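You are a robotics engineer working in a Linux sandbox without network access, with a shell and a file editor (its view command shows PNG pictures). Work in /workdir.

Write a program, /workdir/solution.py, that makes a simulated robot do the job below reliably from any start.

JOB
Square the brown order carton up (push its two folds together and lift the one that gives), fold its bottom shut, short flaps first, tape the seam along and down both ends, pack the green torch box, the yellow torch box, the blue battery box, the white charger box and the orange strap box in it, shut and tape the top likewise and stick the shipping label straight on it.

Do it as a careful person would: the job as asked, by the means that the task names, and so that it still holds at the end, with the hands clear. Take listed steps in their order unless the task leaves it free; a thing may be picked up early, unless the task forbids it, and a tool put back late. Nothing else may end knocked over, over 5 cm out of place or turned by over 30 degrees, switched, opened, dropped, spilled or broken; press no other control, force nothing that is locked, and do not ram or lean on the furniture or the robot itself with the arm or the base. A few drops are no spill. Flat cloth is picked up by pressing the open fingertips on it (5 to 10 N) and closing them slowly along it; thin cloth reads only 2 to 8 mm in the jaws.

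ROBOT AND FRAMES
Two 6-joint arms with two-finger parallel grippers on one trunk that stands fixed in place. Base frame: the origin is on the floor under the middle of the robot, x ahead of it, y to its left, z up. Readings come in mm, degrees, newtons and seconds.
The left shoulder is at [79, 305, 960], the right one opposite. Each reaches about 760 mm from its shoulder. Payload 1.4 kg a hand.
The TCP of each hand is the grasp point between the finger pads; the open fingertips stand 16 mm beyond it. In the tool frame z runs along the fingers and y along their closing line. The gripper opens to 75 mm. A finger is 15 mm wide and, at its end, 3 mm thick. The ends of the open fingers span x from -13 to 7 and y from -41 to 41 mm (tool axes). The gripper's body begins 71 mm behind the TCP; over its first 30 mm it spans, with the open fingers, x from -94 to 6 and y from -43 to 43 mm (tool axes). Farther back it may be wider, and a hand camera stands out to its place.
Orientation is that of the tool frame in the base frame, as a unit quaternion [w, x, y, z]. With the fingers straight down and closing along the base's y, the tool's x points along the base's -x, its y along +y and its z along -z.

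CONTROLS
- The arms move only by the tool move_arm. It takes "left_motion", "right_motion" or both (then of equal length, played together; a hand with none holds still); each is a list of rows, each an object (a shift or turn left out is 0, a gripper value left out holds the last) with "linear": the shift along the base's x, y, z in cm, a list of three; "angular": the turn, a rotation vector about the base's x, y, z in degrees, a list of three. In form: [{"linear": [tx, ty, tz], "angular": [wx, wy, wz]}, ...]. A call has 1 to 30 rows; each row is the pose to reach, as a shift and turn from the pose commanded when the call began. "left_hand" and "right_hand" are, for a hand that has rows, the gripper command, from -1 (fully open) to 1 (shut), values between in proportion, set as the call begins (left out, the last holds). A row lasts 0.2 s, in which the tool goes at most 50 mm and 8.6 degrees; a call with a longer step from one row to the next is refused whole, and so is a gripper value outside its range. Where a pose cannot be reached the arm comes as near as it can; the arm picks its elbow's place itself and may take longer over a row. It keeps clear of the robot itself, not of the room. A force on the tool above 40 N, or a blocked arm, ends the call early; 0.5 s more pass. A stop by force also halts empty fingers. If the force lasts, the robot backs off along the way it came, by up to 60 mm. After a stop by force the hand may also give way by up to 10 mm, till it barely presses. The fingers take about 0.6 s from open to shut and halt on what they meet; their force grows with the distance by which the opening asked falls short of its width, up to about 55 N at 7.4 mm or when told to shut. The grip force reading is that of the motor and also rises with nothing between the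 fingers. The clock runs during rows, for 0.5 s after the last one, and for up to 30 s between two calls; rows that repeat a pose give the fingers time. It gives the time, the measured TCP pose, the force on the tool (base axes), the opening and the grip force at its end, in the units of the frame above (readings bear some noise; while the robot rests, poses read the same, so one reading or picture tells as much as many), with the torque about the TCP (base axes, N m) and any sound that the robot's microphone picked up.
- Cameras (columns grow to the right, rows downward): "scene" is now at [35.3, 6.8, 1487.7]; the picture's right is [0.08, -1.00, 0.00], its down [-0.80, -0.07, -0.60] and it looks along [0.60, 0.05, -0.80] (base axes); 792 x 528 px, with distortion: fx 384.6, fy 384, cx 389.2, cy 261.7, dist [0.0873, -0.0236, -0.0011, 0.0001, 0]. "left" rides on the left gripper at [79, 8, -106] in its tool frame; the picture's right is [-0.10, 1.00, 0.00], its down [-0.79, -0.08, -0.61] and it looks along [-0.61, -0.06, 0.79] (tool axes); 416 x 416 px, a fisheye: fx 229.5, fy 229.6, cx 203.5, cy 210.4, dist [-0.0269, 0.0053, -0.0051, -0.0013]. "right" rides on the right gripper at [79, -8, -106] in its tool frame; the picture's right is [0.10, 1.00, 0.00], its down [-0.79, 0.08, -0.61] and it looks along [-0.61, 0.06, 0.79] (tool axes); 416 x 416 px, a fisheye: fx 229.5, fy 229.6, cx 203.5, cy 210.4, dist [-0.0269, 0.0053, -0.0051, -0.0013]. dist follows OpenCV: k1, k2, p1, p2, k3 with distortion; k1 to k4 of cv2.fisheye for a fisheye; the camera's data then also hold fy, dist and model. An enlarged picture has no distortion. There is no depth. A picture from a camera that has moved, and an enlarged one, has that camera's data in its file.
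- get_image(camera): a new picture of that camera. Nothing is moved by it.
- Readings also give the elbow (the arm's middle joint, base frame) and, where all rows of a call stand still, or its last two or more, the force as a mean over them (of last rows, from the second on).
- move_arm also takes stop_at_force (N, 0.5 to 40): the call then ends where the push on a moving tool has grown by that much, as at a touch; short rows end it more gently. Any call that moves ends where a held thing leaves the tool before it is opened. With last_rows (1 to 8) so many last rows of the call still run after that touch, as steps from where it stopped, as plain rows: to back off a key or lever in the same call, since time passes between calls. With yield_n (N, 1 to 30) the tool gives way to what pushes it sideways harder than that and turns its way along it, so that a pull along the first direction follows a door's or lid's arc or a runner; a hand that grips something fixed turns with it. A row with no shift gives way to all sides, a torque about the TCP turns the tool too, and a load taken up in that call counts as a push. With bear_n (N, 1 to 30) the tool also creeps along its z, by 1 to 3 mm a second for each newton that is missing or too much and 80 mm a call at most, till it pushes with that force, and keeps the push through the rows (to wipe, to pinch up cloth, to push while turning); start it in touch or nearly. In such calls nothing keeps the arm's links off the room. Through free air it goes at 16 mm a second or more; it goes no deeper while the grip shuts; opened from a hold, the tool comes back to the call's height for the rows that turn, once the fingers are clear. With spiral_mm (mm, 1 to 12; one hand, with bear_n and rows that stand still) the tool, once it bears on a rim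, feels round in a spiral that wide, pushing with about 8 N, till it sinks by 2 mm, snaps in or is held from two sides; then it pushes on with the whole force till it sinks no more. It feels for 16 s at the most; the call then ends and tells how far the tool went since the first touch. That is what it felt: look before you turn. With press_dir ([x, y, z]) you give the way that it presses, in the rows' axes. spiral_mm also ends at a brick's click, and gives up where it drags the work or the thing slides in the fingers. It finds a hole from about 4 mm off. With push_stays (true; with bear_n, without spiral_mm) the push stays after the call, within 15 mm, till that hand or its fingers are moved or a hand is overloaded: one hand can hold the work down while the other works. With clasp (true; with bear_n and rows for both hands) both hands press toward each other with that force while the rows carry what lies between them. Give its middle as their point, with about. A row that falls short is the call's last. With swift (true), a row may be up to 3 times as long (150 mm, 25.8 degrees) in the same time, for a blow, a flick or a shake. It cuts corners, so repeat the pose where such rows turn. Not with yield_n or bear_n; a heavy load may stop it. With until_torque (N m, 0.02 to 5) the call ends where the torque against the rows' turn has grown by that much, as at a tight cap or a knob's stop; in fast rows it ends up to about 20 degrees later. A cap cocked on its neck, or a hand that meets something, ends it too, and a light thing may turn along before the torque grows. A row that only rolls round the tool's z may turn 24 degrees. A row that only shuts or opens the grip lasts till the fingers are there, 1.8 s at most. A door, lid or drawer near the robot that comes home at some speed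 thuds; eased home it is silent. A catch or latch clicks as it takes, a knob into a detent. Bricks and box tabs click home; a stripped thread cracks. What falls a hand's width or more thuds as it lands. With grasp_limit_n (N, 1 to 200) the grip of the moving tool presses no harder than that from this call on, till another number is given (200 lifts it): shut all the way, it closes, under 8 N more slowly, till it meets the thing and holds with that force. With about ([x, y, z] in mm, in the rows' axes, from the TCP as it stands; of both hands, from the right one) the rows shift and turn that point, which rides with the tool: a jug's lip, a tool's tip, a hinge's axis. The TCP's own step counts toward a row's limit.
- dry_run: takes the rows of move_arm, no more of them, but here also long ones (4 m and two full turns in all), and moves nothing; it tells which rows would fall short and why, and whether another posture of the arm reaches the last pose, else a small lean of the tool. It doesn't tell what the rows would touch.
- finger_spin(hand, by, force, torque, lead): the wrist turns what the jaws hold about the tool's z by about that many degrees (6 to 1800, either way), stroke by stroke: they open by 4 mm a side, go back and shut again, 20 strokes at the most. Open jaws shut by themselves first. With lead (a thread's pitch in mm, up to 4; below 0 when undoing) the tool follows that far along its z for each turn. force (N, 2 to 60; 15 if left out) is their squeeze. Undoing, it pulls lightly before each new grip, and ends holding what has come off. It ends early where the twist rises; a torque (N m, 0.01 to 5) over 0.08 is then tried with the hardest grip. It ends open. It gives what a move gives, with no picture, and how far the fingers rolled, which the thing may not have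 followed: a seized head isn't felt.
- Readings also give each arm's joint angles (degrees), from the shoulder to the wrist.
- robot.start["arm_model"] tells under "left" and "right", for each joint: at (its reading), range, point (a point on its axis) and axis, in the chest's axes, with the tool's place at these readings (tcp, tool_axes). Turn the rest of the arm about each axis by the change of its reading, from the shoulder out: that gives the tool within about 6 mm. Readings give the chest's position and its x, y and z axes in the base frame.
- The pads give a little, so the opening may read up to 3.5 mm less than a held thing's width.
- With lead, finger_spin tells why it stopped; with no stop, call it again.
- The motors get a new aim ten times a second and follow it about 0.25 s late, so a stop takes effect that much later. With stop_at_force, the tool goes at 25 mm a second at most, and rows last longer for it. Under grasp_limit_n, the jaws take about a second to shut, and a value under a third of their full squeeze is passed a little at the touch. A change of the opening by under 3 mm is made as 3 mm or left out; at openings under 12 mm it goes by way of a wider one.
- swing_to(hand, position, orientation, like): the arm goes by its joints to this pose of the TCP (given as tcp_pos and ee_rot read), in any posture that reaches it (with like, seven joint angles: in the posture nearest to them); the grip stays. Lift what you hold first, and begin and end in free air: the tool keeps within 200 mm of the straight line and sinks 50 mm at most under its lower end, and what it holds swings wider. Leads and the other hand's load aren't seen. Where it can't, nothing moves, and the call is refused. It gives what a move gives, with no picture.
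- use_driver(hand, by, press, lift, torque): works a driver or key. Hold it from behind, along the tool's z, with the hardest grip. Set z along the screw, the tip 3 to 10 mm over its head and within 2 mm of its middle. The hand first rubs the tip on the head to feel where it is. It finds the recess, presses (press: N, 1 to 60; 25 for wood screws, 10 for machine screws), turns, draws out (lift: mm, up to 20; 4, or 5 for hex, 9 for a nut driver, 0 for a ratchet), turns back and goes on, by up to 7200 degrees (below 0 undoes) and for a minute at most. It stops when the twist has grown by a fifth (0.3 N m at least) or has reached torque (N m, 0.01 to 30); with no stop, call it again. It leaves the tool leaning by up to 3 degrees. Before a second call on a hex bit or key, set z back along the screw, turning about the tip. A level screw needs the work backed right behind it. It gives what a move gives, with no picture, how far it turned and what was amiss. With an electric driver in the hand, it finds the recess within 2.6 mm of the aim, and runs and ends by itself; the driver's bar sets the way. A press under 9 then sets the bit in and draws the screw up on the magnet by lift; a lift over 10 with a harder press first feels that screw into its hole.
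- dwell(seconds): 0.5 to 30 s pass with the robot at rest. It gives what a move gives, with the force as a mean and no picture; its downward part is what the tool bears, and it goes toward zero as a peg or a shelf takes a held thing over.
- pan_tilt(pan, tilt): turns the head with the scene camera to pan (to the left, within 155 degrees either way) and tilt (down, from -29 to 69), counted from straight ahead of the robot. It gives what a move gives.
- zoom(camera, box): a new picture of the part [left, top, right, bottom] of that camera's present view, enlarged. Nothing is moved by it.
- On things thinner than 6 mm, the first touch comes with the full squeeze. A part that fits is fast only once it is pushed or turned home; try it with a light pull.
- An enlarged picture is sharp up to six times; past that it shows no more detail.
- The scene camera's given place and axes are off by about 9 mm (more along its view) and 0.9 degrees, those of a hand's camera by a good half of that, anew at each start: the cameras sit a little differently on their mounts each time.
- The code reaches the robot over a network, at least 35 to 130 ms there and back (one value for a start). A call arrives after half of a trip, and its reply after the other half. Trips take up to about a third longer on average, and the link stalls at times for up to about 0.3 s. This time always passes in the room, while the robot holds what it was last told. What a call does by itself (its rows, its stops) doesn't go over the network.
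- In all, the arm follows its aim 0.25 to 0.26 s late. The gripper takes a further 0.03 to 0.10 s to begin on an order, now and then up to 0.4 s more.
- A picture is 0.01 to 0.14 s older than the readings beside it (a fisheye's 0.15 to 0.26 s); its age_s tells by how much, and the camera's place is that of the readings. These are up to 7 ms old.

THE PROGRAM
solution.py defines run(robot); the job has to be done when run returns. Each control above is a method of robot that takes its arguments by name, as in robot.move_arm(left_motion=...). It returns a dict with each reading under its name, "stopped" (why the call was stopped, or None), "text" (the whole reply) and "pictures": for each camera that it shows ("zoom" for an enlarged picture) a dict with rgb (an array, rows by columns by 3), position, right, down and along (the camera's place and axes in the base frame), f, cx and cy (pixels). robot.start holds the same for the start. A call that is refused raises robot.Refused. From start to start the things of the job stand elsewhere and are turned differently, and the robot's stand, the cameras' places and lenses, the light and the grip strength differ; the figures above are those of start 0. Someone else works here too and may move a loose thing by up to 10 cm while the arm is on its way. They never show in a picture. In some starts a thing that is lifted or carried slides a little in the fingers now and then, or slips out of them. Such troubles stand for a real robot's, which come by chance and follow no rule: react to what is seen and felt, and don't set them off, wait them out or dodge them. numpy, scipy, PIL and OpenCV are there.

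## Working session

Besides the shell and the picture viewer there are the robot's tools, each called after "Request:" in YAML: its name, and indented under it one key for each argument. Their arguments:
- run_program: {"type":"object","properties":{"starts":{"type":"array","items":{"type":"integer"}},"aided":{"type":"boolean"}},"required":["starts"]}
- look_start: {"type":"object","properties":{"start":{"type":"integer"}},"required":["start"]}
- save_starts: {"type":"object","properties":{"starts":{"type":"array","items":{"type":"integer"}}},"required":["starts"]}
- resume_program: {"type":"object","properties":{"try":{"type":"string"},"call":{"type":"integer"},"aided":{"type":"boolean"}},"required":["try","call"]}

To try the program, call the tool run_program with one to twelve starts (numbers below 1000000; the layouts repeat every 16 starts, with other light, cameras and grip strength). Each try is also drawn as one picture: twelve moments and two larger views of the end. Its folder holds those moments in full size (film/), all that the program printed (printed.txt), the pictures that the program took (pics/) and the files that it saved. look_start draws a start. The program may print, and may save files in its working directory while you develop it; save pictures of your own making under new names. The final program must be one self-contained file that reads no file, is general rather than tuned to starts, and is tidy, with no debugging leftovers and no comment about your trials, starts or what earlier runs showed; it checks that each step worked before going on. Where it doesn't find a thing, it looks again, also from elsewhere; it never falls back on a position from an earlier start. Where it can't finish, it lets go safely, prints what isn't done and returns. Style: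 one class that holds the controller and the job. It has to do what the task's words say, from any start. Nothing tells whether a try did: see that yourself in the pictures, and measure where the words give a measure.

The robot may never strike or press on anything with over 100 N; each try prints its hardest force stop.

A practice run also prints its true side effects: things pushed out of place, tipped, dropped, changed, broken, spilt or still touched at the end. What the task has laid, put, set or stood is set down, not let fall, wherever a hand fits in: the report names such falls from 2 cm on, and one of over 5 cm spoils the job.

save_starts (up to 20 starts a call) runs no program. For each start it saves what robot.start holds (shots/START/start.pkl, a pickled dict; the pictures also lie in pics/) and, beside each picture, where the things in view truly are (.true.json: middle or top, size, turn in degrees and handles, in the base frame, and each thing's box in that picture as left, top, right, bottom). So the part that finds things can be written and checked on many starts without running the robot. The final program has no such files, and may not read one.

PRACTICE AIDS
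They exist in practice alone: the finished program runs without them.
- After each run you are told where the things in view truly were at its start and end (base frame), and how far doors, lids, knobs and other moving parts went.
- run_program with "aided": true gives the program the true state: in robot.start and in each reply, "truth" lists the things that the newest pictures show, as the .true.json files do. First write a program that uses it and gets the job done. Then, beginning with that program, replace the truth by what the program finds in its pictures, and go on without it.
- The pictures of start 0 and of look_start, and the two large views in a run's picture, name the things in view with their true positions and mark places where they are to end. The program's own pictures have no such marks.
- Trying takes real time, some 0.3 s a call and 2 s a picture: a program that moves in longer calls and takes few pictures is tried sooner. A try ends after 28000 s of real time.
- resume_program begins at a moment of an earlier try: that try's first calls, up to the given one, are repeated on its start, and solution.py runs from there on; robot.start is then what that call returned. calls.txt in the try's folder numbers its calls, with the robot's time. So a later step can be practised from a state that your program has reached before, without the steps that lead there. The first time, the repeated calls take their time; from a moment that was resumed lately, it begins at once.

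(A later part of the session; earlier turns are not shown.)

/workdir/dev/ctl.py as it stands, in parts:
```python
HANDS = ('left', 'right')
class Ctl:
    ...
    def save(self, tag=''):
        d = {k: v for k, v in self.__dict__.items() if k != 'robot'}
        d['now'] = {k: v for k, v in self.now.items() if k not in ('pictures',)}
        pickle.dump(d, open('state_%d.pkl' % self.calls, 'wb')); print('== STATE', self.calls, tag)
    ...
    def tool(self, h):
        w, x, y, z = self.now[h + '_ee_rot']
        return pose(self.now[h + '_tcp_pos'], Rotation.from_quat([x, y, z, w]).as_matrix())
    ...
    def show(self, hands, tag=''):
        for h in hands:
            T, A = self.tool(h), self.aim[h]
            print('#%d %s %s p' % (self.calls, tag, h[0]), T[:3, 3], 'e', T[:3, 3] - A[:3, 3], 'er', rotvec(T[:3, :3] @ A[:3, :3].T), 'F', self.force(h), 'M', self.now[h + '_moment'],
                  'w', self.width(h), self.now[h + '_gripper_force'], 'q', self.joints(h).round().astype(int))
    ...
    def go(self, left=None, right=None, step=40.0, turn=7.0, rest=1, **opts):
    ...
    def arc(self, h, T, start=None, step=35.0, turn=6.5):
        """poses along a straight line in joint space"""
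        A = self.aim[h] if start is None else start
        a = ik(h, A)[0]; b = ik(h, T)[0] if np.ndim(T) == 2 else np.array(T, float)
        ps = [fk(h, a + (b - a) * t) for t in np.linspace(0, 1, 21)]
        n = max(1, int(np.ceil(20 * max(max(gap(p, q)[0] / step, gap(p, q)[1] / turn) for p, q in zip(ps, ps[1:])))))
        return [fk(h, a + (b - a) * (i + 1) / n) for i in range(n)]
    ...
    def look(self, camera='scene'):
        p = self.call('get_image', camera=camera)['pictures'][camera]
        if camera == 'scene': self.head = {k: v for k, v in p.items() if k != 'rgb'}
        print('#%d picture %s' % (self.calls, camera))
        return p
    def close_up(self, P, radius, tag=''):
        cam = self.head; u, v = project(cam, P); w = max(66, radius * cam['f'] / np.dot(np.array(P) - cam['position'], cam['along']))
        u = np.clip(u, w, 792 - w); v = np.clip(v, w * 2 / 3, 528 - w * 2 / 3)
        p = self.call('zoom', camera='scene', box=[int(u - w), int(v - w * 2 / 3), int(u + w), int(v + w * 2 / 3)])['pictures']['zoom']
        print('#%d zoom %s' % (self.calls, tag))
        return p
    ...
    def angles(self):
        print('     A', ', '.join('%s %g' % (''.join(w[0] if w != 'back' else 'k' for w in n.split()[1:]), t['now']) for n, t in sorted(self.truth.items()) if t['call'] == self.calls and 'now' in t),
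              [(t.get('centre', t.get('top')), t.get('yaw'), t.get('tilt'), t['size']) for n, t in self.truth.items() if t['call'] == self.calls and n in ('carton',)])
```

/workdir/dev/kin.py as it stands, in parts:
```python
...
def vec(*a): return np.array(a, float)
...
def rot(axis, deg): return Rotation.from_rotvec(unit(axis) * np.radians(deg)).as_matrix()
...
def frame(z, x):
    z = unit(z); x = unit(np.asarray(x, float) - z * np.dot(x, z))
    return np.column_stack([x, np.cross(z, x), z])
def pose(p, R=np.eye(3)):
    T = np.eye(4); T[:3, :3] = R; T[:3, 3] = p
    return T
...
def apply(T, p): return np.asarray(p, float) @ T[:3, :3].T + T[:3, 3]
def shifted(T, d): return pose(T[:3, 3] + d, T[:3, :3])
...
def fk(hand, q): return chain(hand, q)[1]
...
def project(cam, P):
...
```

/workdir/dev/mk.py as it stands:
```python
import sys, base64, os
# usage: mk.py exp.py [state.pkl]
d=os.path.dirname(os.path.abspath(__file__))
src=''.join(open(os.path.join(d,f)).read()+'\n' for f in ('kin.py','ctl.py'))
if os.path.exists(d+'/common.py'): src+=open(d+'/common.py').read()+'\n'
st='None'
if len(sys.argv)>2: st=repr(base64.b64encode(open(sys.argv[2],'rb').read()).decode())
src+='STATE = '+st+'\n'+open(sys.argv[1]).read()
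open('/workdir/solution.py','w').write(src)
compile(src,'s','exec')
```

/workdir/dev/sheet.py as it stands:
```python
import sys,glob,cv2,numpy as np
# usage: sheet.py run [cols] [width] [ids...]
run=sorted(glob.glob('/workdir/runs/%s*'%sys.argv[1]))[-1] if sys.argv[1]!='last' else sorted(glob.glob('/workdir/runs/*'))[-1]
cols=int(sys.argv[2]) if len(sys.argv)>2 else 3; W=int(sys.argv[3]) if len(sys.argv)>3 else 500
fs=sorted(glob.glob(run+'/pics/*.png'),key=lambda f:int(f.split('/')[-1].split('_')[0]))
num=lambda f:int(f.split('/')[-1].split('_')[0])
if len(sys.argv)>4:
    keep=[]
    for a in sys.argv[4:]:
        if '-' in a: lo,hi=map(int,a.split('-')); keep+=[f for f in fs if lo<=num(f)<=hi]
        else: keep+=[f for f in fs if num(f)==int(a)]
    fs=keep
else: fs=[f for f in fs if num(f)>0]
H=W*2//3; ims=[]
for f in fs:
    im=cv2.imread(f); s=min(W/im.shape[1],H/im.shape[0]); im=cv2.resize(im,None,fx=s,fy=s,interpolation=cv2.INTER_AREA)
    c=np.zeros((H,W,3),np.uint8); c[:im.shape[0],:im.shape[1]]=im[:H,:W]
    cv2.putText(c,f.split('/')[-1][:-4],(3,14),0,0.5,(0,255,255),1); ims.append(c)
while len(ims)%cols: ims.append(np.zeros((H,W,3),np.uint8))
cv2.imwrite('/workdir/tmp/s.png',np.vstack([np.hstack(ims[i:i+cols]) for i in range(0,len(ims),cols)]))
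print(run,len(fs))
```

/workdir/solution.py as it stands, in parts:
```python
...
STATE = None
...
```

Request:
run_program:
  starts: [8]
  aided: true

```text
start 8: the program ran to its end; ended at 20 s after 13 calls; force stops 0; side effects: none; picture: runs/003_start8/film.png
truly, at the start (base frame, mm): green torch box middle [645.0, 503.0, 776.0], turned -95.0 degrees; brown order carton inside top [377.0, 236.0, 833.0], turned -95.0 degrees; yellow torch box middle [555.0, 511.0, 776.0], turned -95.0 degrees; blue battery box middle [480.0, 570.0, 759.0], turned -95.0 degrees; white charger box middle [471.0, 467.0, 765.0], turned -95.0 degrees; orange strap box middle [405.0, 525.0, 760.0], turned -95.0 degrees; shipping label middle [470.0, -363.0, 823.0], turned -90.0 degrees; brown order carton back bottom flap middle [310.0, 61.0, 752.0], turned to 0.0 degrees (shut 90.0, open 0.0); brown order carton back wall middle [404.0, 53.0, 752.0], turned to 178.0 degrees (shut 90.0, open 0.0); brown order carton back top flap middle [497.0, 45.0, 752.0], turned to 0.0 degrees (shut 90.0, open 0.0); red tape gun middle [403.0, -208.0, 777.0], turned 0.0 degrees; brown order carton front bottom flap middle [326.0, 240.0, 742.0], turned to 0.0 degrees (shut 90.0, open 0.0); brown order carton left bottom flap middle [333.0, 275.0, 749.0], turned to 0.0 degrees (shut 90.0, open 0.0); brown order carton left wall middle [422.0, 267.0, 749.0], turned to 2.0 degrees (shut 90.0, open 0.0); brown order carton front top flap middle [513.0, 224.0, 742.0], turned to 0.0 degrees (shut 90.0, open 0.0); packing tools board middle [405.0, -293.0, 744.0], turned -90.0 degrees
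truly, at the end (base frame, mm): green torch box middle [645.0, 503.0, 776.0], turned -95.0 degrees; brown order carton inside top [377.0, 236.0, 833.0], turned -95.0 degrees; yellow torch box middle [555.0, 511.0, 776.0], turned -95.0 degrees; blue battery box middle [480.0, 570.0, 759.0], turned -95.0 degrees; white charger box middle [471.0, 467.0, 765.0], turned -95.0 degrees; orange strap box middle [405.0, 525.0, 760.0], turned -95.0 degrees; shipping label middle [470.0, -363.0, 823.0], turned -90.0 degrees; brown order carton left bottom flap middle [333.0, 275.0, 749.0], turned to 0.0 degrees (shut 90.0, open 0.0); label feeder middle [496.0, -363.0, 785.0], turned -90.0 degrees; packing tools board middle [405.0, -293.0, 744.0], turned -90.0 degrees; brown order carton front bottom flap middle [326.0, 240.0, 742.0], turned to 0.0 degrees (shut 90.0, open 0.0); order board middle [525.0, 514.0, 744.0], turned -95.0 degrees; brown order carton left wall middle [422.0, 267.0, 749.0], turned to 2.0 degrees (shut 90.0, open 0.0); red tape gun middle [403.0, -208.0, 777.0], turned 0.0 degrees
truly, parts that move: brown order carton back bottom flap turns from 90 (shut) to 0 (open) degrees: 0 at the start, 0 to 0 on the way, 0 at the end; brown order carton back wall turns from 90 (shut) to 0 (open) degrees: 178 at the start, 178 to 178 on the way, 178 at the end; brown order carton back top flap turns from 90 (shut) to 0 (open) degrees: 0 at the start, 0 to 0 on the way, 0 at the end; brown order carton front bottom flap turns from 90 (shut) to 0 (open) degrees: 0 at the start, 0 to 0 on the way, 0 at the end; brown order carton left bottom flap turns from 90 (shut) to 0 (open) degrees: 0 at the start, 0 to 0 on the way, 0 at the end; brown order carton left wall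 turns from 90 (shut) to 0 (open) degrees: 2 at the start, 2 to 2 on the way, 2 at the end; brown order carton front top flap turns from 90 (shut) to 0 (open) degrees: 0 at the start, 0 to 0 on the way, 0 at the end; brown order carton right top flap turns from 90 (shut) to 0 (open) degrees: -0 at the start, -0 to -0 on the way, -0 at the end
#1  l p [ 240.8  503.  1048. ] e [-1.1 -0.2 -0.9] er [-0.2  0.3 -0. ] F [0.7 1.2 0.9] M [-0.04, -0.02, 0.01] w 75.0 0.0 q [-45   0  88  80  90 -20]
#1  r p [ 242.2 -502.2 1048.1] e [ 0.3  1.  -0.8] er [ 0.1  0.1 -0.1] F [ 2.  -0.7  2.9] M [0.02, 0.04, -0.03] w 75.0 0.0 q [-45   0  88  80  90 -20]
#2 picture scene
== STATE 2 parked
{'name': 'red tape gun', 'centre': [403.0, -208.0, 777.0], 'size': [307.0, 125.0, 58.0], 'yaw': 0.0, 'tilt': 0, 'foot_top_z': [748.0, 806.0], 'handles': [[310.0, -225.0, 777.0]], 'call': 2}
(array([13.3, 32.9, 87.9, 34.7, 95.6, 12.1]), np.float64(53.30379511004434))
#3  r p [ 513.7 -201.   874.9] e [-0.3 -1.   4.4] er [ 0.2 -0.3  0. ] F [ 0.4 -0.2  0.5] M [0.01, 0.0, 0.04] w 75.0 0.0 q [13 32 88 35 95 12]
#4 picture right
#5 zoom right
#6  r p [ 515.2 -200.8  927.6] e [ 1.2 -0.8 -2.9] er [-0.   0.3  0.2] F [ 0.3 -0.3 -1.7] M [0.04, -0.04, -0.01] w 75.0 0.0 q [13 31 78 47 95 12]
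(array([ 18.4,  62.2,  37.3,  80.6,  90. , -51.6]), np.float64(7.441869791260956))
   margin right -10.882606792099864
   ! ['right hand out of reach, approached as far as the arm can: row 11 (row 11: joint 4 at its end (1 is at the shoulder); short by 2.0 mm and 3.0 degrees)']
   STOPPED None
#7  r p [ 523.6 -186.6  920.8] e [0. 0. 0.] er [0. 0. 0.] F [-6.1 -2.  -1.5] M [0.04, -0.1, -0.07] w 75.0 0.1 q [ 18  59  30  87  91 -44]
#8 picture right
#9 zoom right
   margin right -10.882607409561572
   ! ['right hand out of reach, approached as far as the arm can: row 1 (row 1: joint 4 at its end (1 is at the shoulder); short by 3.0 mm and 4.0 degrees)']
   STOPPED None
#10  r p [ 523.  -187.1  919.2] e [0. 0. 0.] er [0. 0. 0.] F [7.  3.2 1.5] M [-0.03, -0.02, -0.03] w 75.0 0.0 q [ 18  59  30  87  91 -45]
(array([ 4.9, 70.8, 20.2, 89. , 90. , 54.9]), np.float64(-0.9610122798544865))
(array([ 9.8, 78.3, 13.8, 99.8, 88. ,  9.6]), np.float64(-55.70389902533225))
#11  r p [ 236.8 -502.4 1050.2] e [-5.1  0.8  1.3] er [0.7 0.5 0.4] F [ 2.5 -2.2  2. ] M [-0.01, 0.05, 0.01] w 75.0 0.1 q [-46   0  88  81  90 -21]
#12 zoom 
#13 zoom
```

```bash
cd /workdir; python3 dev/sheet.py last 3 600
```

```text
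/workdir/runs/003_start8 7
```

View /workdir/tmp/s.png

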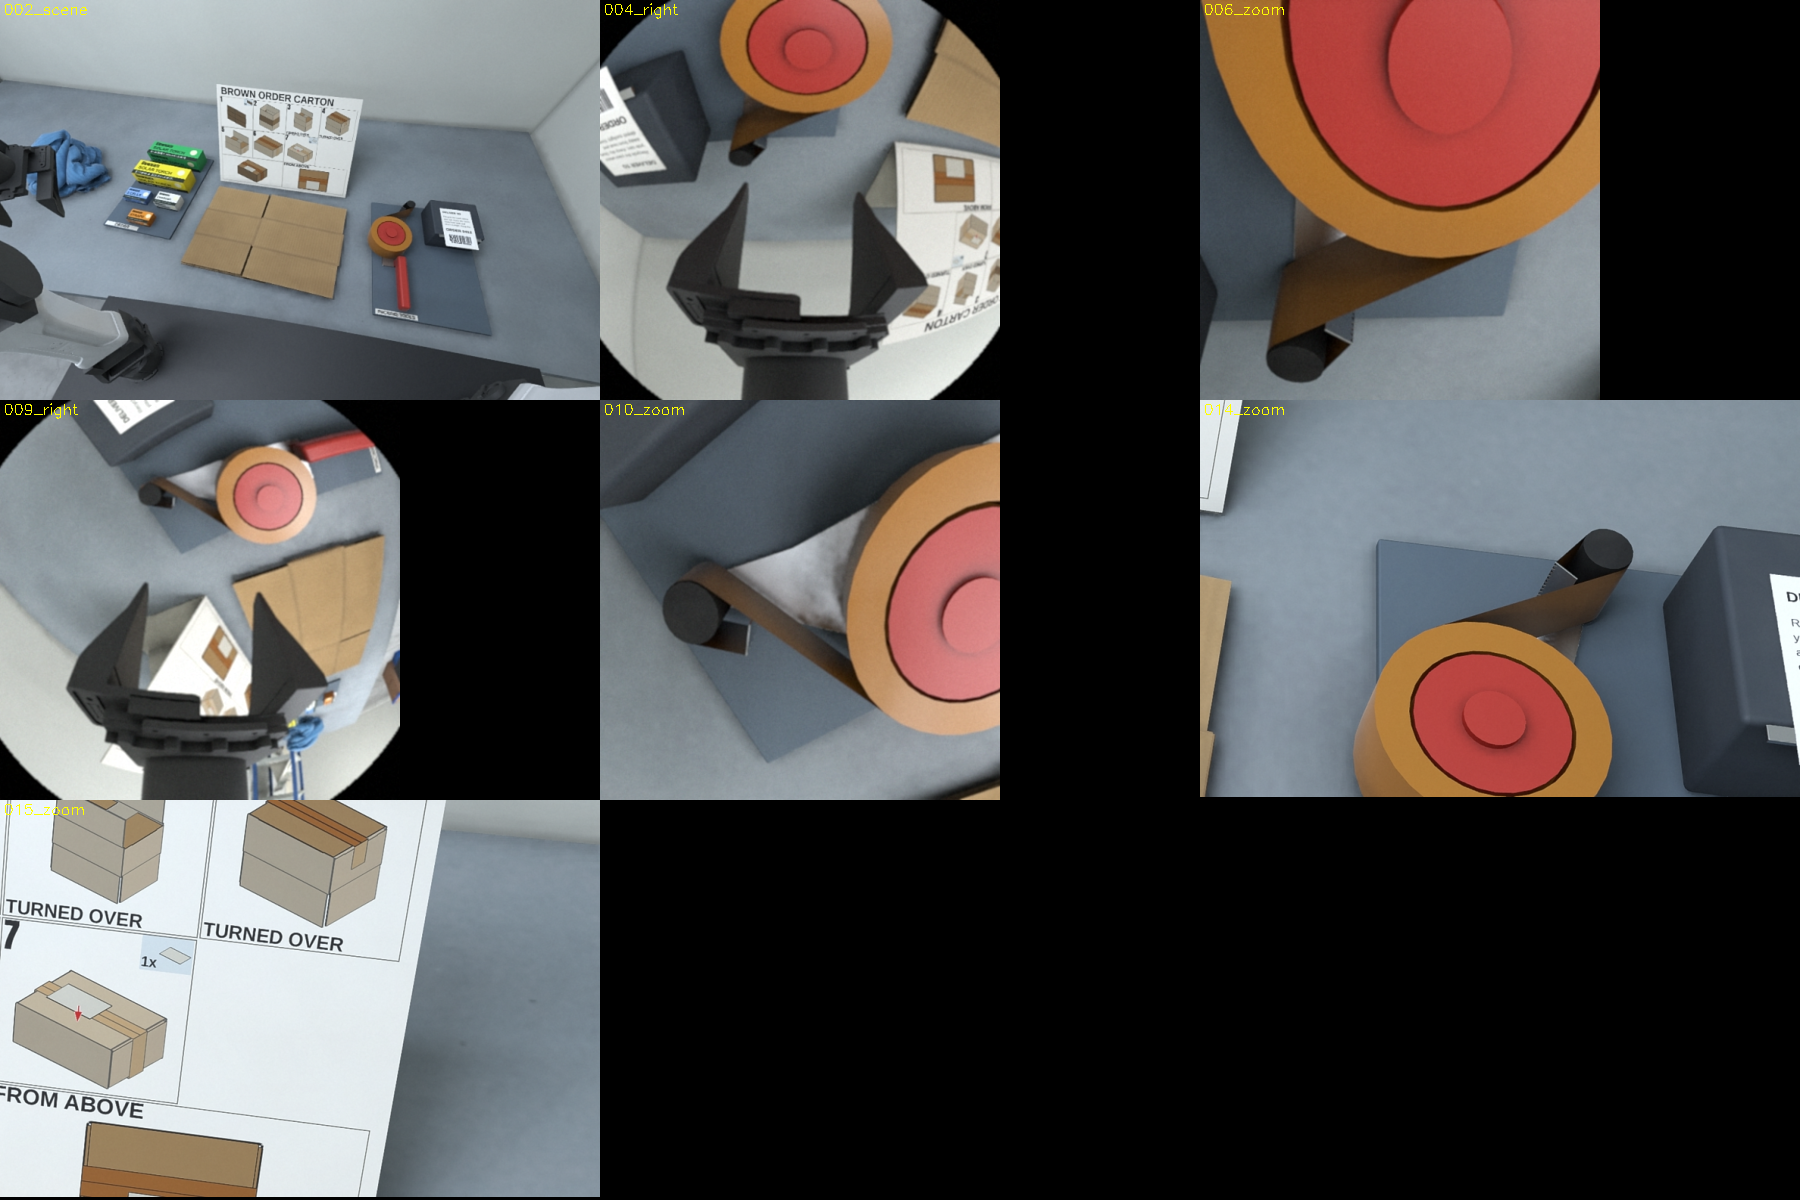

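```bash
cd /workdir; cat runs/003_start8/calls.txt | tr '\n' ';'; ls runs/003_start8 runs/003_start8/pics; cat > dev/util.py <<'EOF'
import sys; sys.path.insert(0,'/workdir/dev')
from kin import *
import glob
def load(path):
    c=json.load(open(path[:-4]+'.json')); c={k:(np.array(v) if isinstance(v,list) else v) for k,v in c.items()}
    c['rgb']=cv2.imread(path)[:,:,::-1].copy(); return c
def ortho(cam,T,xr,yr,res=0.25):
    """picture of plane z=0 of frame T: x up, y left"""
    xs=np.arange(xr[1],xr[0],-res); ys=np.arange(yr[1],yr[0],-res)
    P=np.stack(list(np.meshgrid(xs,ys,indexing='ij'))+[np.zeros((len(xs),len(ys)))],-1)
    uv=project(cam,apply(T,P)).astype(np.float32)
    return cv2.remap(cam['rgb'],uv[...,0],uv[...,1],cv2.INTER_CUBIC)
def grid(im,xr,yr,res,step=20):
    im=im.copy()
    for x in range(int(np.ceil(xr[0]/step))*step,int(xr[1]),step):
        v=int((xr[1]-x)/res); im[v:v+1,::3]=(0,255,0); cv2.putText(im,str(x),(0,v),0,0.4,(255,255,0))
    for y in range(int(np.ceil(yr[0]/step))*step,int(yr[1]),step):
        u=int((yr[1]-y)/res); im[::3,u:u+1]=(0,255,0); cv2.putText(im,str(y),(u,10),0,0.4,(255,255,0))
    return im
def put(im,name='/workdir/tmp/s.png'): cv2.imwrite(name,np.ascontiguousarray(im[:,:,::-1]))
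EOF
python3 -c "
import sys; sys.path.insert(0,'dev')
from util import *
P='runs/003_start8/pics/'
xr=(-70,170);yr=(-80,80);res=0.3
o=[grid(ortho(load(P+f),pose([403,-208,802]),xr,yr,res),xr,yr,res) for f in ('010_zoom.png','006_zoom.png','014_zoom.png')]
put(np.hstack(o))
"
```

```text
1 4.8 s move_arm;2 4.9 s get_image;3 9.8 s move_arm;4 10.0 s get_image;5 10.1 s zoom;6 11.3 s move_arm;7 14.2 s move_arm;8 14.4 s get_image;9 14.5 s zoom;10 15.6 s move_arm;11 19.9 s move_arm;12 20.0 s zoom;13 20.2 s zoom;runs/003_start8:
calls.txt
film
film.png
pics
printed.txt
solution.py
state_2.pkl

runs/003_start8/pics:
000_left.json
000_left.png
000_right.json
000_right.png
000_scene.json
000_scene.png
002_scene.json
002_scene.png
004_right.json
004_right.png
006_zoom.json
006_zoom.png
009_right.json
009_right.png
010_zoom.json
010_zoom.png
014_zoom.json
014_zoom.png
015_zoom.json
015_zoom.png
```

View /workdir/tmp/s.png

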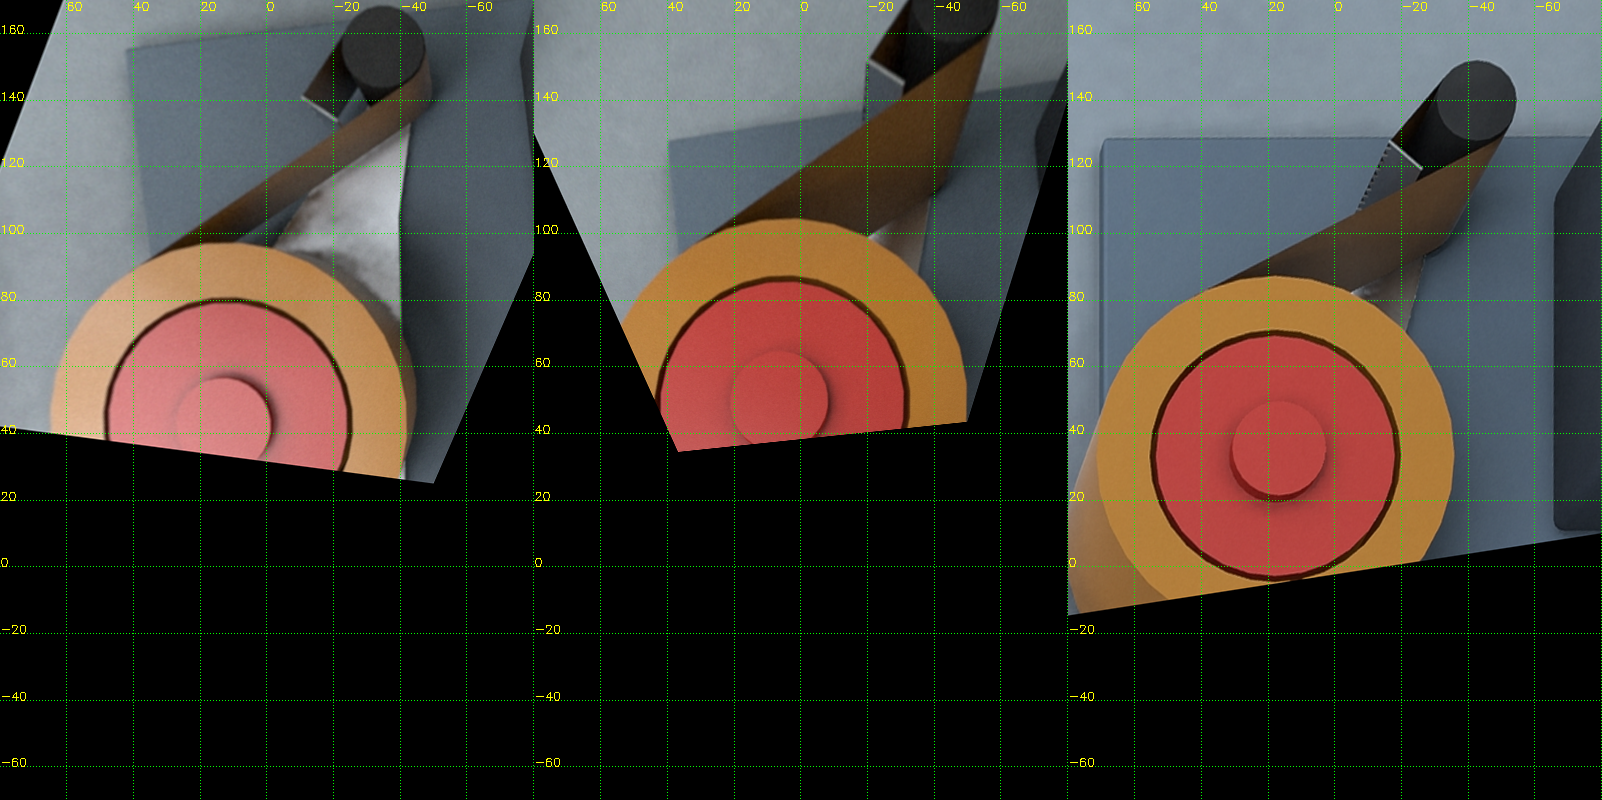

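```bash
cd /workdir; cat > dev/common.py <<'EOF'
PARK={h:fk(h,[-45,0,88,80,90,-20]) for h in HANDS}
def tip_pose(tip,R,y=0.0,x=-3.0): return pose(np.asarray(tip)-R@vec(x,y,16),R)
def settle(c,h,T,n=2,tol=1.0,axes=(1,1,1)):
    for _ in range(n):
        e=(T[:3,3]-c.tool(h)[:3,3])*np.array(axes)
        if np.linalg.norm(e)<tol: break
        c.go(**{h:shifted(c.aim[h],e)},rest=2)
EOF
cat > dev/e2.py <<'EOF'
def run(robot):
    c=Ctl(robot,STATE)
    c.go(left=c.arc('left',PARK['left']),right=c.arc('right',PARK['right']))
    c.look()
    ins=c.truth['carton inside']; yaw=ins['yaw']+90
    C=pose(vec(*ins['top'][:2],740),rot(Z,yaw)); C=shifted(C,C[:3,0]*42)   # front wall's middle, on the table
    RC=C[:3,:3]
    RL=RC@rot(X,-15)@frame(-Z,-X)
    def rpose(a,extra=0,tilt=None,lift=0):
        fold=vec(0,-125-180*np.cos(np.radians(a)),2+180*np.sin(np.radians(a)))
        R=rot(X,tilt if tilt else 20+(a-2)*25/88)@frame(-Z,-X)
        d=np.interp(a,[2,20,90],[8,25,30])
        off=np.interp(a,[2,20,90],[37.5,34,0])
        return C@pose(fold+R@vec(0,off+extra,d-16)+vec(0,0,lift),R)
    L0=tip_pose(apply(C,[0,145,2]),RL); R0=rpose(2,-15)
    c.go(left=c.arc('left',shifted(L0,vec(0,0,60))),right=c.arc('right',shifted(R0,vec(0,0,60))),grip={'left':0}) if 0 else None
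    c.go(left=c.arc('left',shifted(L0,vec(0,0,60))),grip={'left':0})
    c.go(right=c.arc('right',shifted(R0,vec(0,0,60))))
    c.go(left=shifted(L0,vec(0,0,20)),right=shifted(R0,vec(0,0,20)),step=15,rest=2)
    c.go(left=shifted(L0,vec(0,0,-10)),right=shifted(R0,vec(0,0,-10)),step=5,rest=3)
    mid=apply(C,[0,-90,40])
    c.close_up(mid,300); c.angles(); c.save('down')
    for i in range(4):
        c.go(left=shifted(c.aim['left'],RC@vec(0,-8,0)),right=shifted(c.aim['right'],RC@vec(0,8,0)),step=4,rest=3)
    c.close_up(mid,300); c.angles()
    for a in (6,12,20,35,50,70,90):
        c.go(right=rpose(a,12),step=8,rest=3); c.show(['left'])
        c.close_up(mid,300); c.angles()
EOF
python3 dev/mk.py dev/e2.py
```

```text
(no output)
```

Request:
run_program:
  starts: [8]
  aided: true

```text
start 8: the program ran to its end; ended at 41 s after 26 calls; force stops 0; side effects: none; picture: runs/004_start8/film.png
truly, at the start (base frame, mm): green torch box middle [645.0, 503.0, 776.0], turned -95.0 degrees; brown order carton inside top [377.0, 236.0, 833.0], turned -95.0 degrees; yellow torch box middle [555.0, 511.0, 776.0], turned -95.0 degrees; blue battery box middle [480.0, 570.0, 759.0], turned -95.0 degrees; white charger box middle [471.0, 467.0, 765.0], turned -95.0 degrees; orange strap box middle [405.0, 525.0, 760.0], turned -95.0 degrees; shipping label middle [470.0, -363.0, 823.0], turned -90.0 degrees; brown order carton back bottom flap middle [310.0, 61.0, 752.0], turned to 0.0 degrees (shut 90.0, open 0.0); brown order carton back wall middle [404.0, 53.0, 752.0], turned to 178.0 degrees (shut 90.0, open 0.0); brown order carton back top flap middle [497.0, 45.0, 752.0], turned to 0.0 degrees (shut 90.0, open 0.0); red tape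 gun middle [403.0, -208.0, 777.0], turned 0.0 degrees; brown order carton front bottom flap middle [326.0, 240.0, 742.0], turned to 0.0 degrees (shut 90.0, open 0.0); brown order carton left bottom flap middle [333.0, 275.0, 749.0], turned to 0.0 degrees (shut 90.0, open 0.0); brown order carton left wall middle [422.0, 267.0, 749.0], turned to 2.0 degrees (shut 90.0, open 0.0); brown order carton front top flap middle [513.0, 224.0, 742.0], turned to 0.0 degrees (shut 90.0, open 0.0); packing tools board middle [405.0, -293.0, 744.0], turned -90.0 degrees
truly, at the end (base frame, mm): brown order carton middle [420.0, 237.0, 742.0], turned -96.0 degrees; green torch box middle [645.0, 503.0, 776.0], turned -95.0 degrees; brown order carton inside top [378.0, 241.0, 833.0], turned -96.0 degrees; yellow torch box middle [555.0, 511.0, 776.0], turned -95.0 degrees; blue battery box middle [480.0, 570.0, 759.0], turned -95.0 degrees; white charger box middle [471.0, 467.0, 765.0], turned -95.0 degrees; orange strap box middle [405.0, 525.0, 760.0], turned -95.0 degrees; shipping label middle [470.0, -363.0, 823.0], turned -90.0 degrees; brown order carton left wall middle [423.0, 272.0, 749.0], turned to 2.0 degrees (shut 90.0, open 0.0); brown order carton left bottom flap middle [334.0, 281.0, 749.0], turned to 0.0 degrees (shut 90.0, open 0.0); brown order carton left top flap middle [513.0, 263.0, 749.0], turned to 0.0 degrees (shut 90.0, open 0.0); brown order carton front bottom flap middle [326.0, 246.0, 742.0], turned to 0.0 degrees (shut 90.0, open 0.0); brown order carton front top flap middle [513.0, 228.0, 742.0], turned to 0.0 degrees (shut 90.0, open 0.0); order board middle [525.0, 514.0, 744.0], turned -95.0 degrees; brown order carton back wall middle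 [402.0, 58.0, 752.0], turned to 178.0 degrees (shut 90.0, open 0.0); brown order carton back top flap middle [496.0, 49.0, 752.0], turned to 0.0 degrees (shut 90.0, open 0.0)
truly, parts that move: brown order carton back bottom flap turns from 90 (shut) to 0 (open) degrees: 0 at the start, 0 to 0 on the way, 0 at the end; brown order carton back wall turns from 90 (shut) to 0 (open) degrees: 178 at the start, 178 to 178 on the way, 178 at the end; brown order carton back top flap turns from 90 (shut) to 0 (open) degrees: 0 at the start, 0 to 0 on the way, 0 at the end; brown order carton front bottom flap turns from 90 (shut) to 0 (open) degrees: 0 at the start, 0 to 0 on the way, 0 at the end; brown order carton left bottom flap turns from 90 (shut) to 0 (open) degrees: 0 at the start, 0 to 0 on the way, 0 at the end; brown order carton left wall turns from 90 (shut) to 0 (open) degrees: 2 at the start, 2 to 2 on the way, 2 at the end; brown order carton front top flap turns from 90 (shut) to 0 (open) degrees: 0 at the start, 0 to 0 on the way, 0 at the end; brown order carton left top flap turns from 90 (shut) to 0 (open) degrees: 0 at the start, 0 to 0 on the way, 0 at the end
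0, 0, [250.0, 96.0, 4.0])]
#15  r p [396.7 -24.2 793.2] e [ 0.2 -0.8 -3.4] er [-0.7 -0.   0.1] F [ 1.1  0.9 -1.2] M [0.0, 0.03, -0.01] w 75.0 0.1 q [29 43 93 31 72 36]
#15  l p [431.7 367.  756. ] e [ 5.6 17.7  8.5] er [ 3.3 -1.2  0.2] F [1.2 3.7 5.1] M [0.07, 0.01, -0.03] w 0.0 40.6 q [-13  49  88  46  79 -18]
#16 zoom 
     A kbf 0, ktf 0, kw 178, fbf 0, ftf 0, lbf 0, ltf 0, lw 2 [([420.0, 237.0, 742.0], -96.0, 0, [250.0, 96.0, 4.0])]
#17  r p [396.2 -16.  810.5] e [-1.  -0.6 -4.4] er [-0.4  0.1 -0.1] F [ 0.9  0.2 -0.7] M [-0.04, -0.01, 0.02] w 75.0 0.1 q [29 41 93 32 70 37]
#17  l p [431.7 366.8 756. ] e [ 5.6 17.5  8.5] er [ 3.3 -1.3  0.1] F [0.5 3.1 5.2] M [0.07, 0.03, -0.06] w 0.0 39.6 q [-13  49  88  46  79 -18]
#18 zoom 
     A kbf 0, ktf 0, kw 178, fbf 0, ftf 0, lbf 0, ltf 0, lw 2 [([420.0, 237.0, 742.0], -96.0, 0, [250.0, 96.0, 4.0])]
#19  r p [398.4  -2.2 851.8] e [-0.1 -1.7 -3.7] er [-0.5  0.1 -0.3] F [-1.2 -0.1 -0.9] M [0.0, 0.02, 0.0] w 75.0 0.1 q [30 37 91 35 67 39]
#19  l p [431.9 366.6 756. ] e [ 5.8 17.3  8.5] er [ 3.3 -1.3  0.1] F [1.5 4.4 4. ] M [0.05, 0.04, -0.04] w 0.0 39.5 q [-13  49  88  46  79 -18]
#20 zoom 
     A kbf 0, ktf 0, kw 178, fbf 0, ftf 0, lbf 0, ltf 0, lw 2 [([420.0, 237.0, 742.0], -96.0, 0, [250.0, 96.0, 4.0])]
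#21  r p [400.6  23.  883.6] e [-0.1 -1.8 -4.4] er [-0.4  0.  -0.3] F [ 0.2  0.3 -1.2] M [0.01, -0.01, -0.02] w 75.0 0.0 q [31 36 87 36 64 42]
#21  l p [431.9 366.4 756. ] e [ 5.8 17.1  8.5] er [ 3.2 -1.1  0. ] F [1.2 4.3 4.6] M [0.08, 0.02, -0.03] w 0.0 40.5 q [-13  49  88  46  79 -18]
#22 zoom 
     A kbf 0, ktf 0, kw 178, fbf 0, ftf 0, lbf 0, ltf 0, lw 2 [([420.0, 237.0, 742.0], -96.0, 0, [250.0, 96.0, 4.0])]
#23  r p [405.9  69.5 916.5] e [ 1.2 -1.7  1.3] er [-0.2 -0.3 -0.3] F [-0.1  0.9  0.3] M [0.01, 0.0, -0.01] w 75.0 0.0 q [34 38 80 35 61 47]
#23  l p [431.9 366.2 756. ] e [ 5.8 16.9  8.5] er [ 3.2 -1.1  0. ] F [0.7 3.3 3.8] M [0.08, 0.02, -0.06] w 0.0 40.5 q [-13  49  88  46  79 -18]
#24 zoom 
     A ktf 0, kw 178, fbf 0, ftf 0, lbf 0, ltf 0, lw 2 [([420.0, 237.0, 742.0], -96.0, 0, [250.0, 96.0, 4.0])]
#25  r p [408.2 124.6 921.6] e [-1.3 -1.5  1. ] er [-0.  -0.  -0.1] F [-2.  -1.2 -0.5] M [-0.01, -0.05, 0.0] w 75.0 0.1 q [38 43 73 30 59 53]
#25  l p [431.8 366.1 756. ] e [ 5.7 16.8  8.5] er [ 3.2 -1.1  0. ] F [1.  4.  3.6] M [0.07, 0.01, -0.05] w 0.0 40.0 q [-13  49  88  46  79 -18]
#26 zoom 
     A ktf 0, kw 178, fbf 0, ftf 0, lbf 0, ltf 0, lw 2 [([420.0, 237.0, 742.0], -96.0, 0, [250.0, 96.0, 4.0])]
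```

```bash
cd /workdir; python3 dev/sheet.py last 3 500
```

```text
/workdir/runs/004_start8 10
```

View /workdir/tmp/s.png

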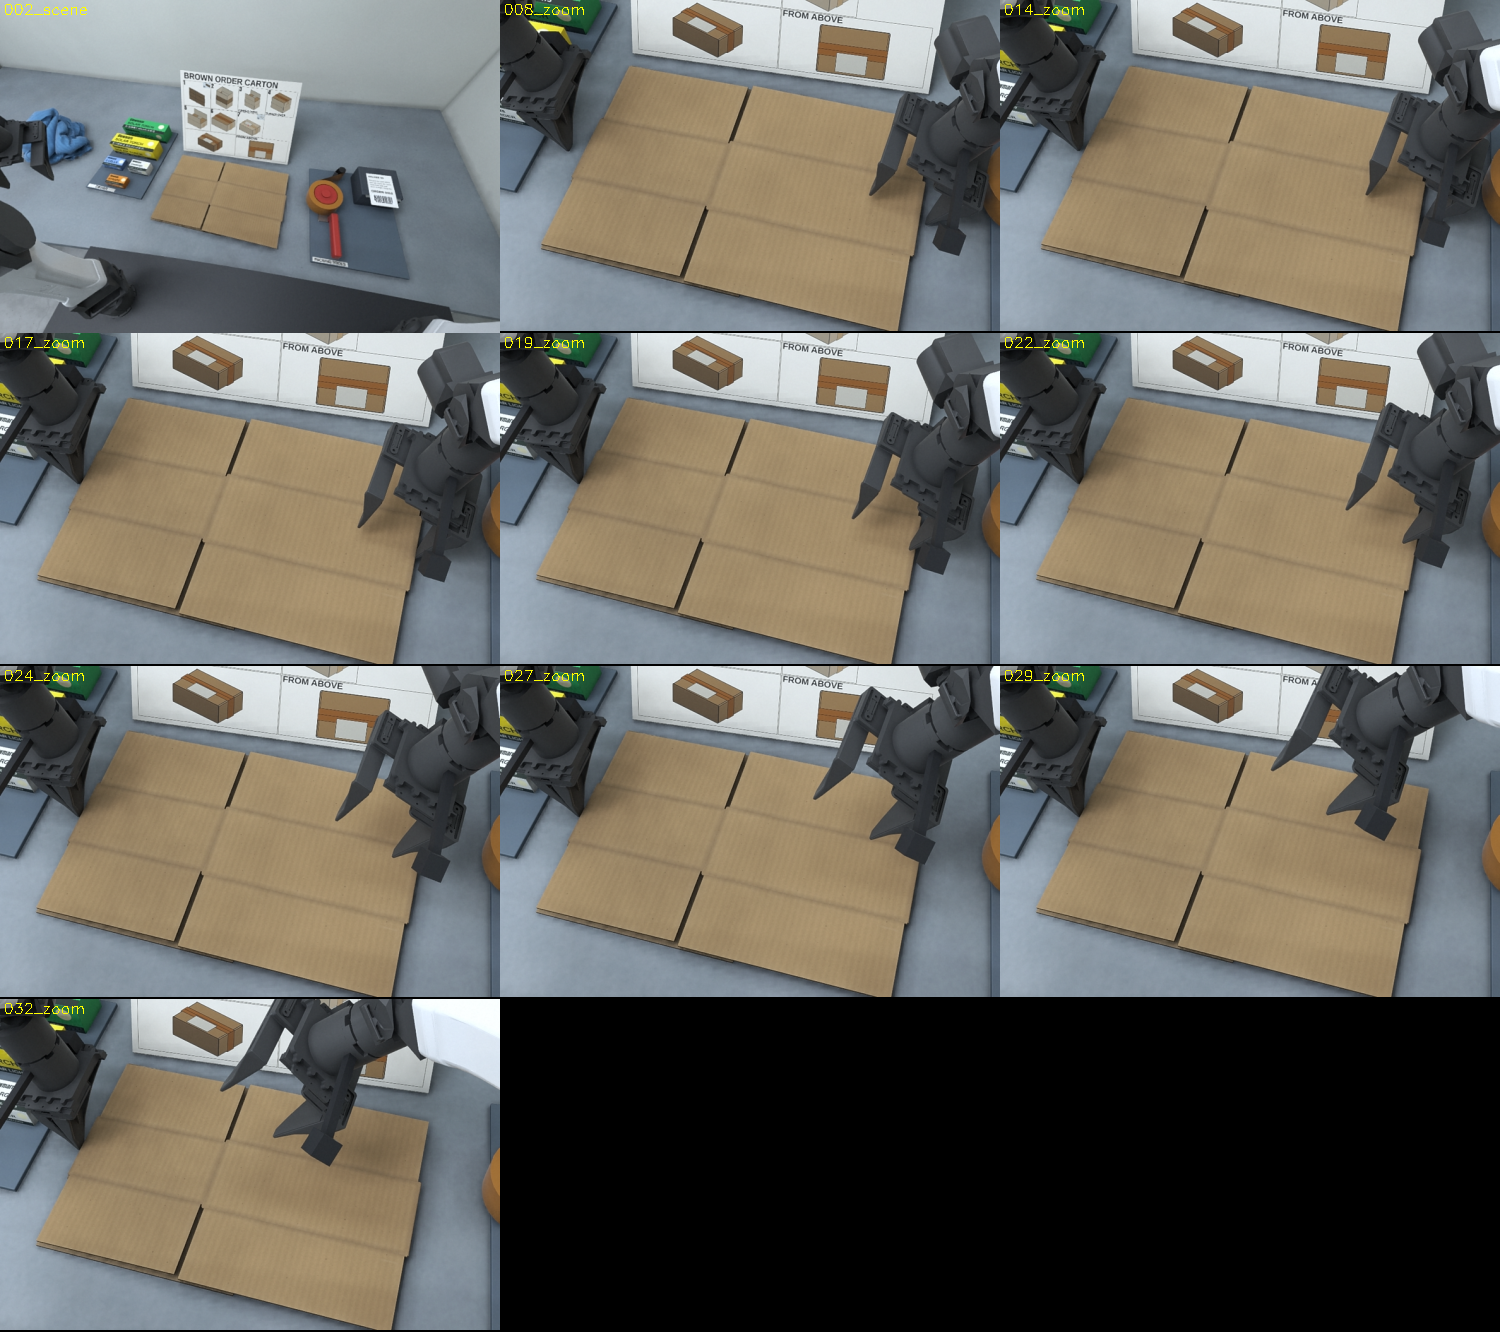

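```bash
cd /workdir; sed -n 5,32p runs/004_start8/printed.txt | cut -c1-200
```

```text
#4  r p [395.1 -54.9 825.6] e [ 1.2 -1.8  2.1] er [-0.1 -0.4 -0.2] F [ 0.8 -0.2 -0.1] M [-0.03, 0.01, -0.02] w 75.0 0.1 q [26 37 95 38 73 33]
#5  l p [430.  383.3 779.7] e [1.1 2.1 2.2] er [ 0.3 -0.2  0.1] F [-0.2 -0.6  0.3] M [-0.04, 0.03, 0.0] w 0.0 39.4 q [-16  49  83  53  76 -22]
#5  r p [395.3 -53.6 787.1] e [ 1.4 -0.5  3.6] er [ 0.  -0.3 -0.3] F [ 0.1 -0.1  0.5] M [-0.03, 0.01, -0.01] w 75.0 0.0 q [26 41 97 31 73 33]
#6  l p [429.5 382.7 756. ] e [0.6 1.5 8.5] er [ 0.3 -0.3  0.1] F [-1.4  0.1  4.7] M [0.02, -0.03, -0.02] w 0.0 40.3 q [-16  51  84  49  76 -22]
#6  r p [400.5 -47.6 767.8] e [ 6.6  5.5 14.3] er [ 0.9 -1.9 -0.1] F [-2.3 -0.7  6.1] M [-0.39, -0.21, -0.01] w 74.9 0.0 q [27 44 98 26 73 34]
#7 zoom 
     A kbf 0, ktf 0, kw 178, lbf 0, ltf 0, lw 2 [([419.0, 232.0, 742.0], -95.0, 0, [250.0, 96.0, 4.0])]
== STATE 7 down
#8  l p [429.8 381.8 755.8] e [1.6 8.6 8.3] er [ 1.1 -0.2  0.4] F [1.1 2.7 4.1] M [0.0, 0.03, -0.05] w 0.0 40.1 q [-16  51  85  49  77 -21]
#8  r p [400.1 -45.4 767.6] e [ 5.5 -0.3 14.1] er [ 0.5 -1.  -0.4] F [-2.5 -2.1  7.4] M [-0.39, -0.13, 0.02] w 74.9 0.1 q [27 45 96 27 73 34]
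#9  l p [429.9 380.1 755.7] e [ 2.4 14.9  8.2] er [ 2.3 -0.5  0.2] F [0.5 3.7 4.4] M [0.02, 0.04, -0.04] w 0.0 40.2 q [-15  50  86  48  78 -20]
#9  r p [400.7 -43.9 766.9] e [ 5.4 -6.8 13.4] er [-0.4 -0.5 -0.9] F [-1.1 -3.9  7.6] M [-0.25, 0.01, 0.01] w 75.0 0.2 q [28 45 95 28 74 35]
#10  l p [430.4 375.4 755.9] e [ 3.6 18.1  8.4] er [ 3.  -0.9  0.2] F [0.9 4.1 3.5] M [0.03, 0.05, -0.04] w 0.0 40.2 q [-14  50  87  47  79 -20]
#10  r p [400.8 -42.8 766.4] e [  4.8 -13.7  12.9] er [-1.8 -0.5 -1.2] F [-0.9 -5.2  7. ] M [-0.31, -0.02, -0.01] w 75.0 0.1 q [28 46 94 30 75 36]
#11  l p [431.7 367.2 755.9] e [ 5.6 17.9  8.4] er [ 3.3 -1.2  0.2] F [1.4 4.3 4.5] M [0.04, 0.03, -0.07] w 0.0 39.7 q [-13  49  88  46  79 -18]
#11  r p [401.  -40.3 765.8] e [  4.3 -19.1  12.3] er [-3.1 -0.3 -1.2] F [-0.3 -5.2  6.9] M [-0.33, 0.04, 0.04] w 75.0 0.0 q [29 46 92 31 76 36]
#12 zoom 
     A kbf 0, ktf 0, kw 178, ftf 0, lbf 0, ltf 0, lw 2 [([419.0, 232.0, 742.0], -95.0, 0, [250.0, 96.0, 4.0])]
#13  r p [394.7 -32.4 777.1] e [-1.5 -5.6 -5.2] er [-1.   0.2 -0.2] F [-0.4 -0.3 -0.3] M [0.0, -0.03, -0.03] w 75.0 0.1 q [29 44 94 30 73 36]
#13  l p [431.7 367.1 756. ] e [ 5.6 17.8  8.5] er [ 3.3 -1.2  0.2] F [1.1 3.8 4.5] M [0.09, 0.0, -0.02] w 0.0 40.3 q [-13  49  88  46  79 -18]
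#14 zoom 
     A kbf 0, ktf 0, kw 178, fbf 0, ftf 0, lbf 0, ltf 0, lw 2 [([420.0, 236.0, 742.0], -96.0, 0, [250.0, 96.0, 4.0])]
#15  r p [396.7 -24.2 793.2] e [ 0.2 -0.8 -3.4] er [-0.7 -0.   0.1] F [ 1.1  0.9 -1.2] M [0.0, 0.03, -0.01] w 75.0 0.1 q [29 43 93 31 72 36]
#15  l p [431.7 367.  756. ] e [ 5.6 17.7  8.5] er [ 3.3 -1.2  0.2] F [1.2 3.7 5.1] M [0.07, 0.01, -0.03] w 0.0 40.6 q [-13  49  88  46  79 -18]
#16 zoom 
     A kbf 0, ktf 0, kw 178, fbf 0, ftf 0, lbf 0, ltf 0, lw 2 [([420.0, 237.0, 742.0], -96.0, 0, [250.0, 96.0, 4.0])]
#17  r p [396.2 -16.  810.5] e [-1.  -0.6 -4.4] er [-0.4  0.1 -0.1] F [ 0.9  0.2 -0.7] M [-0.04, -0.01, 0.02] w 75.0 0.1 q [29 41 93 32 70 37]
#17  l p [431.7 366.8 756. ] e [ 5.6 17.5  8.5] er [ 3.3 -1.3  0.1] F [0.5 3.1 5.2] M [0.07, 0.03, -0.06] w 0.0 39.6 q [-13  49  88  46  79 -18]
```

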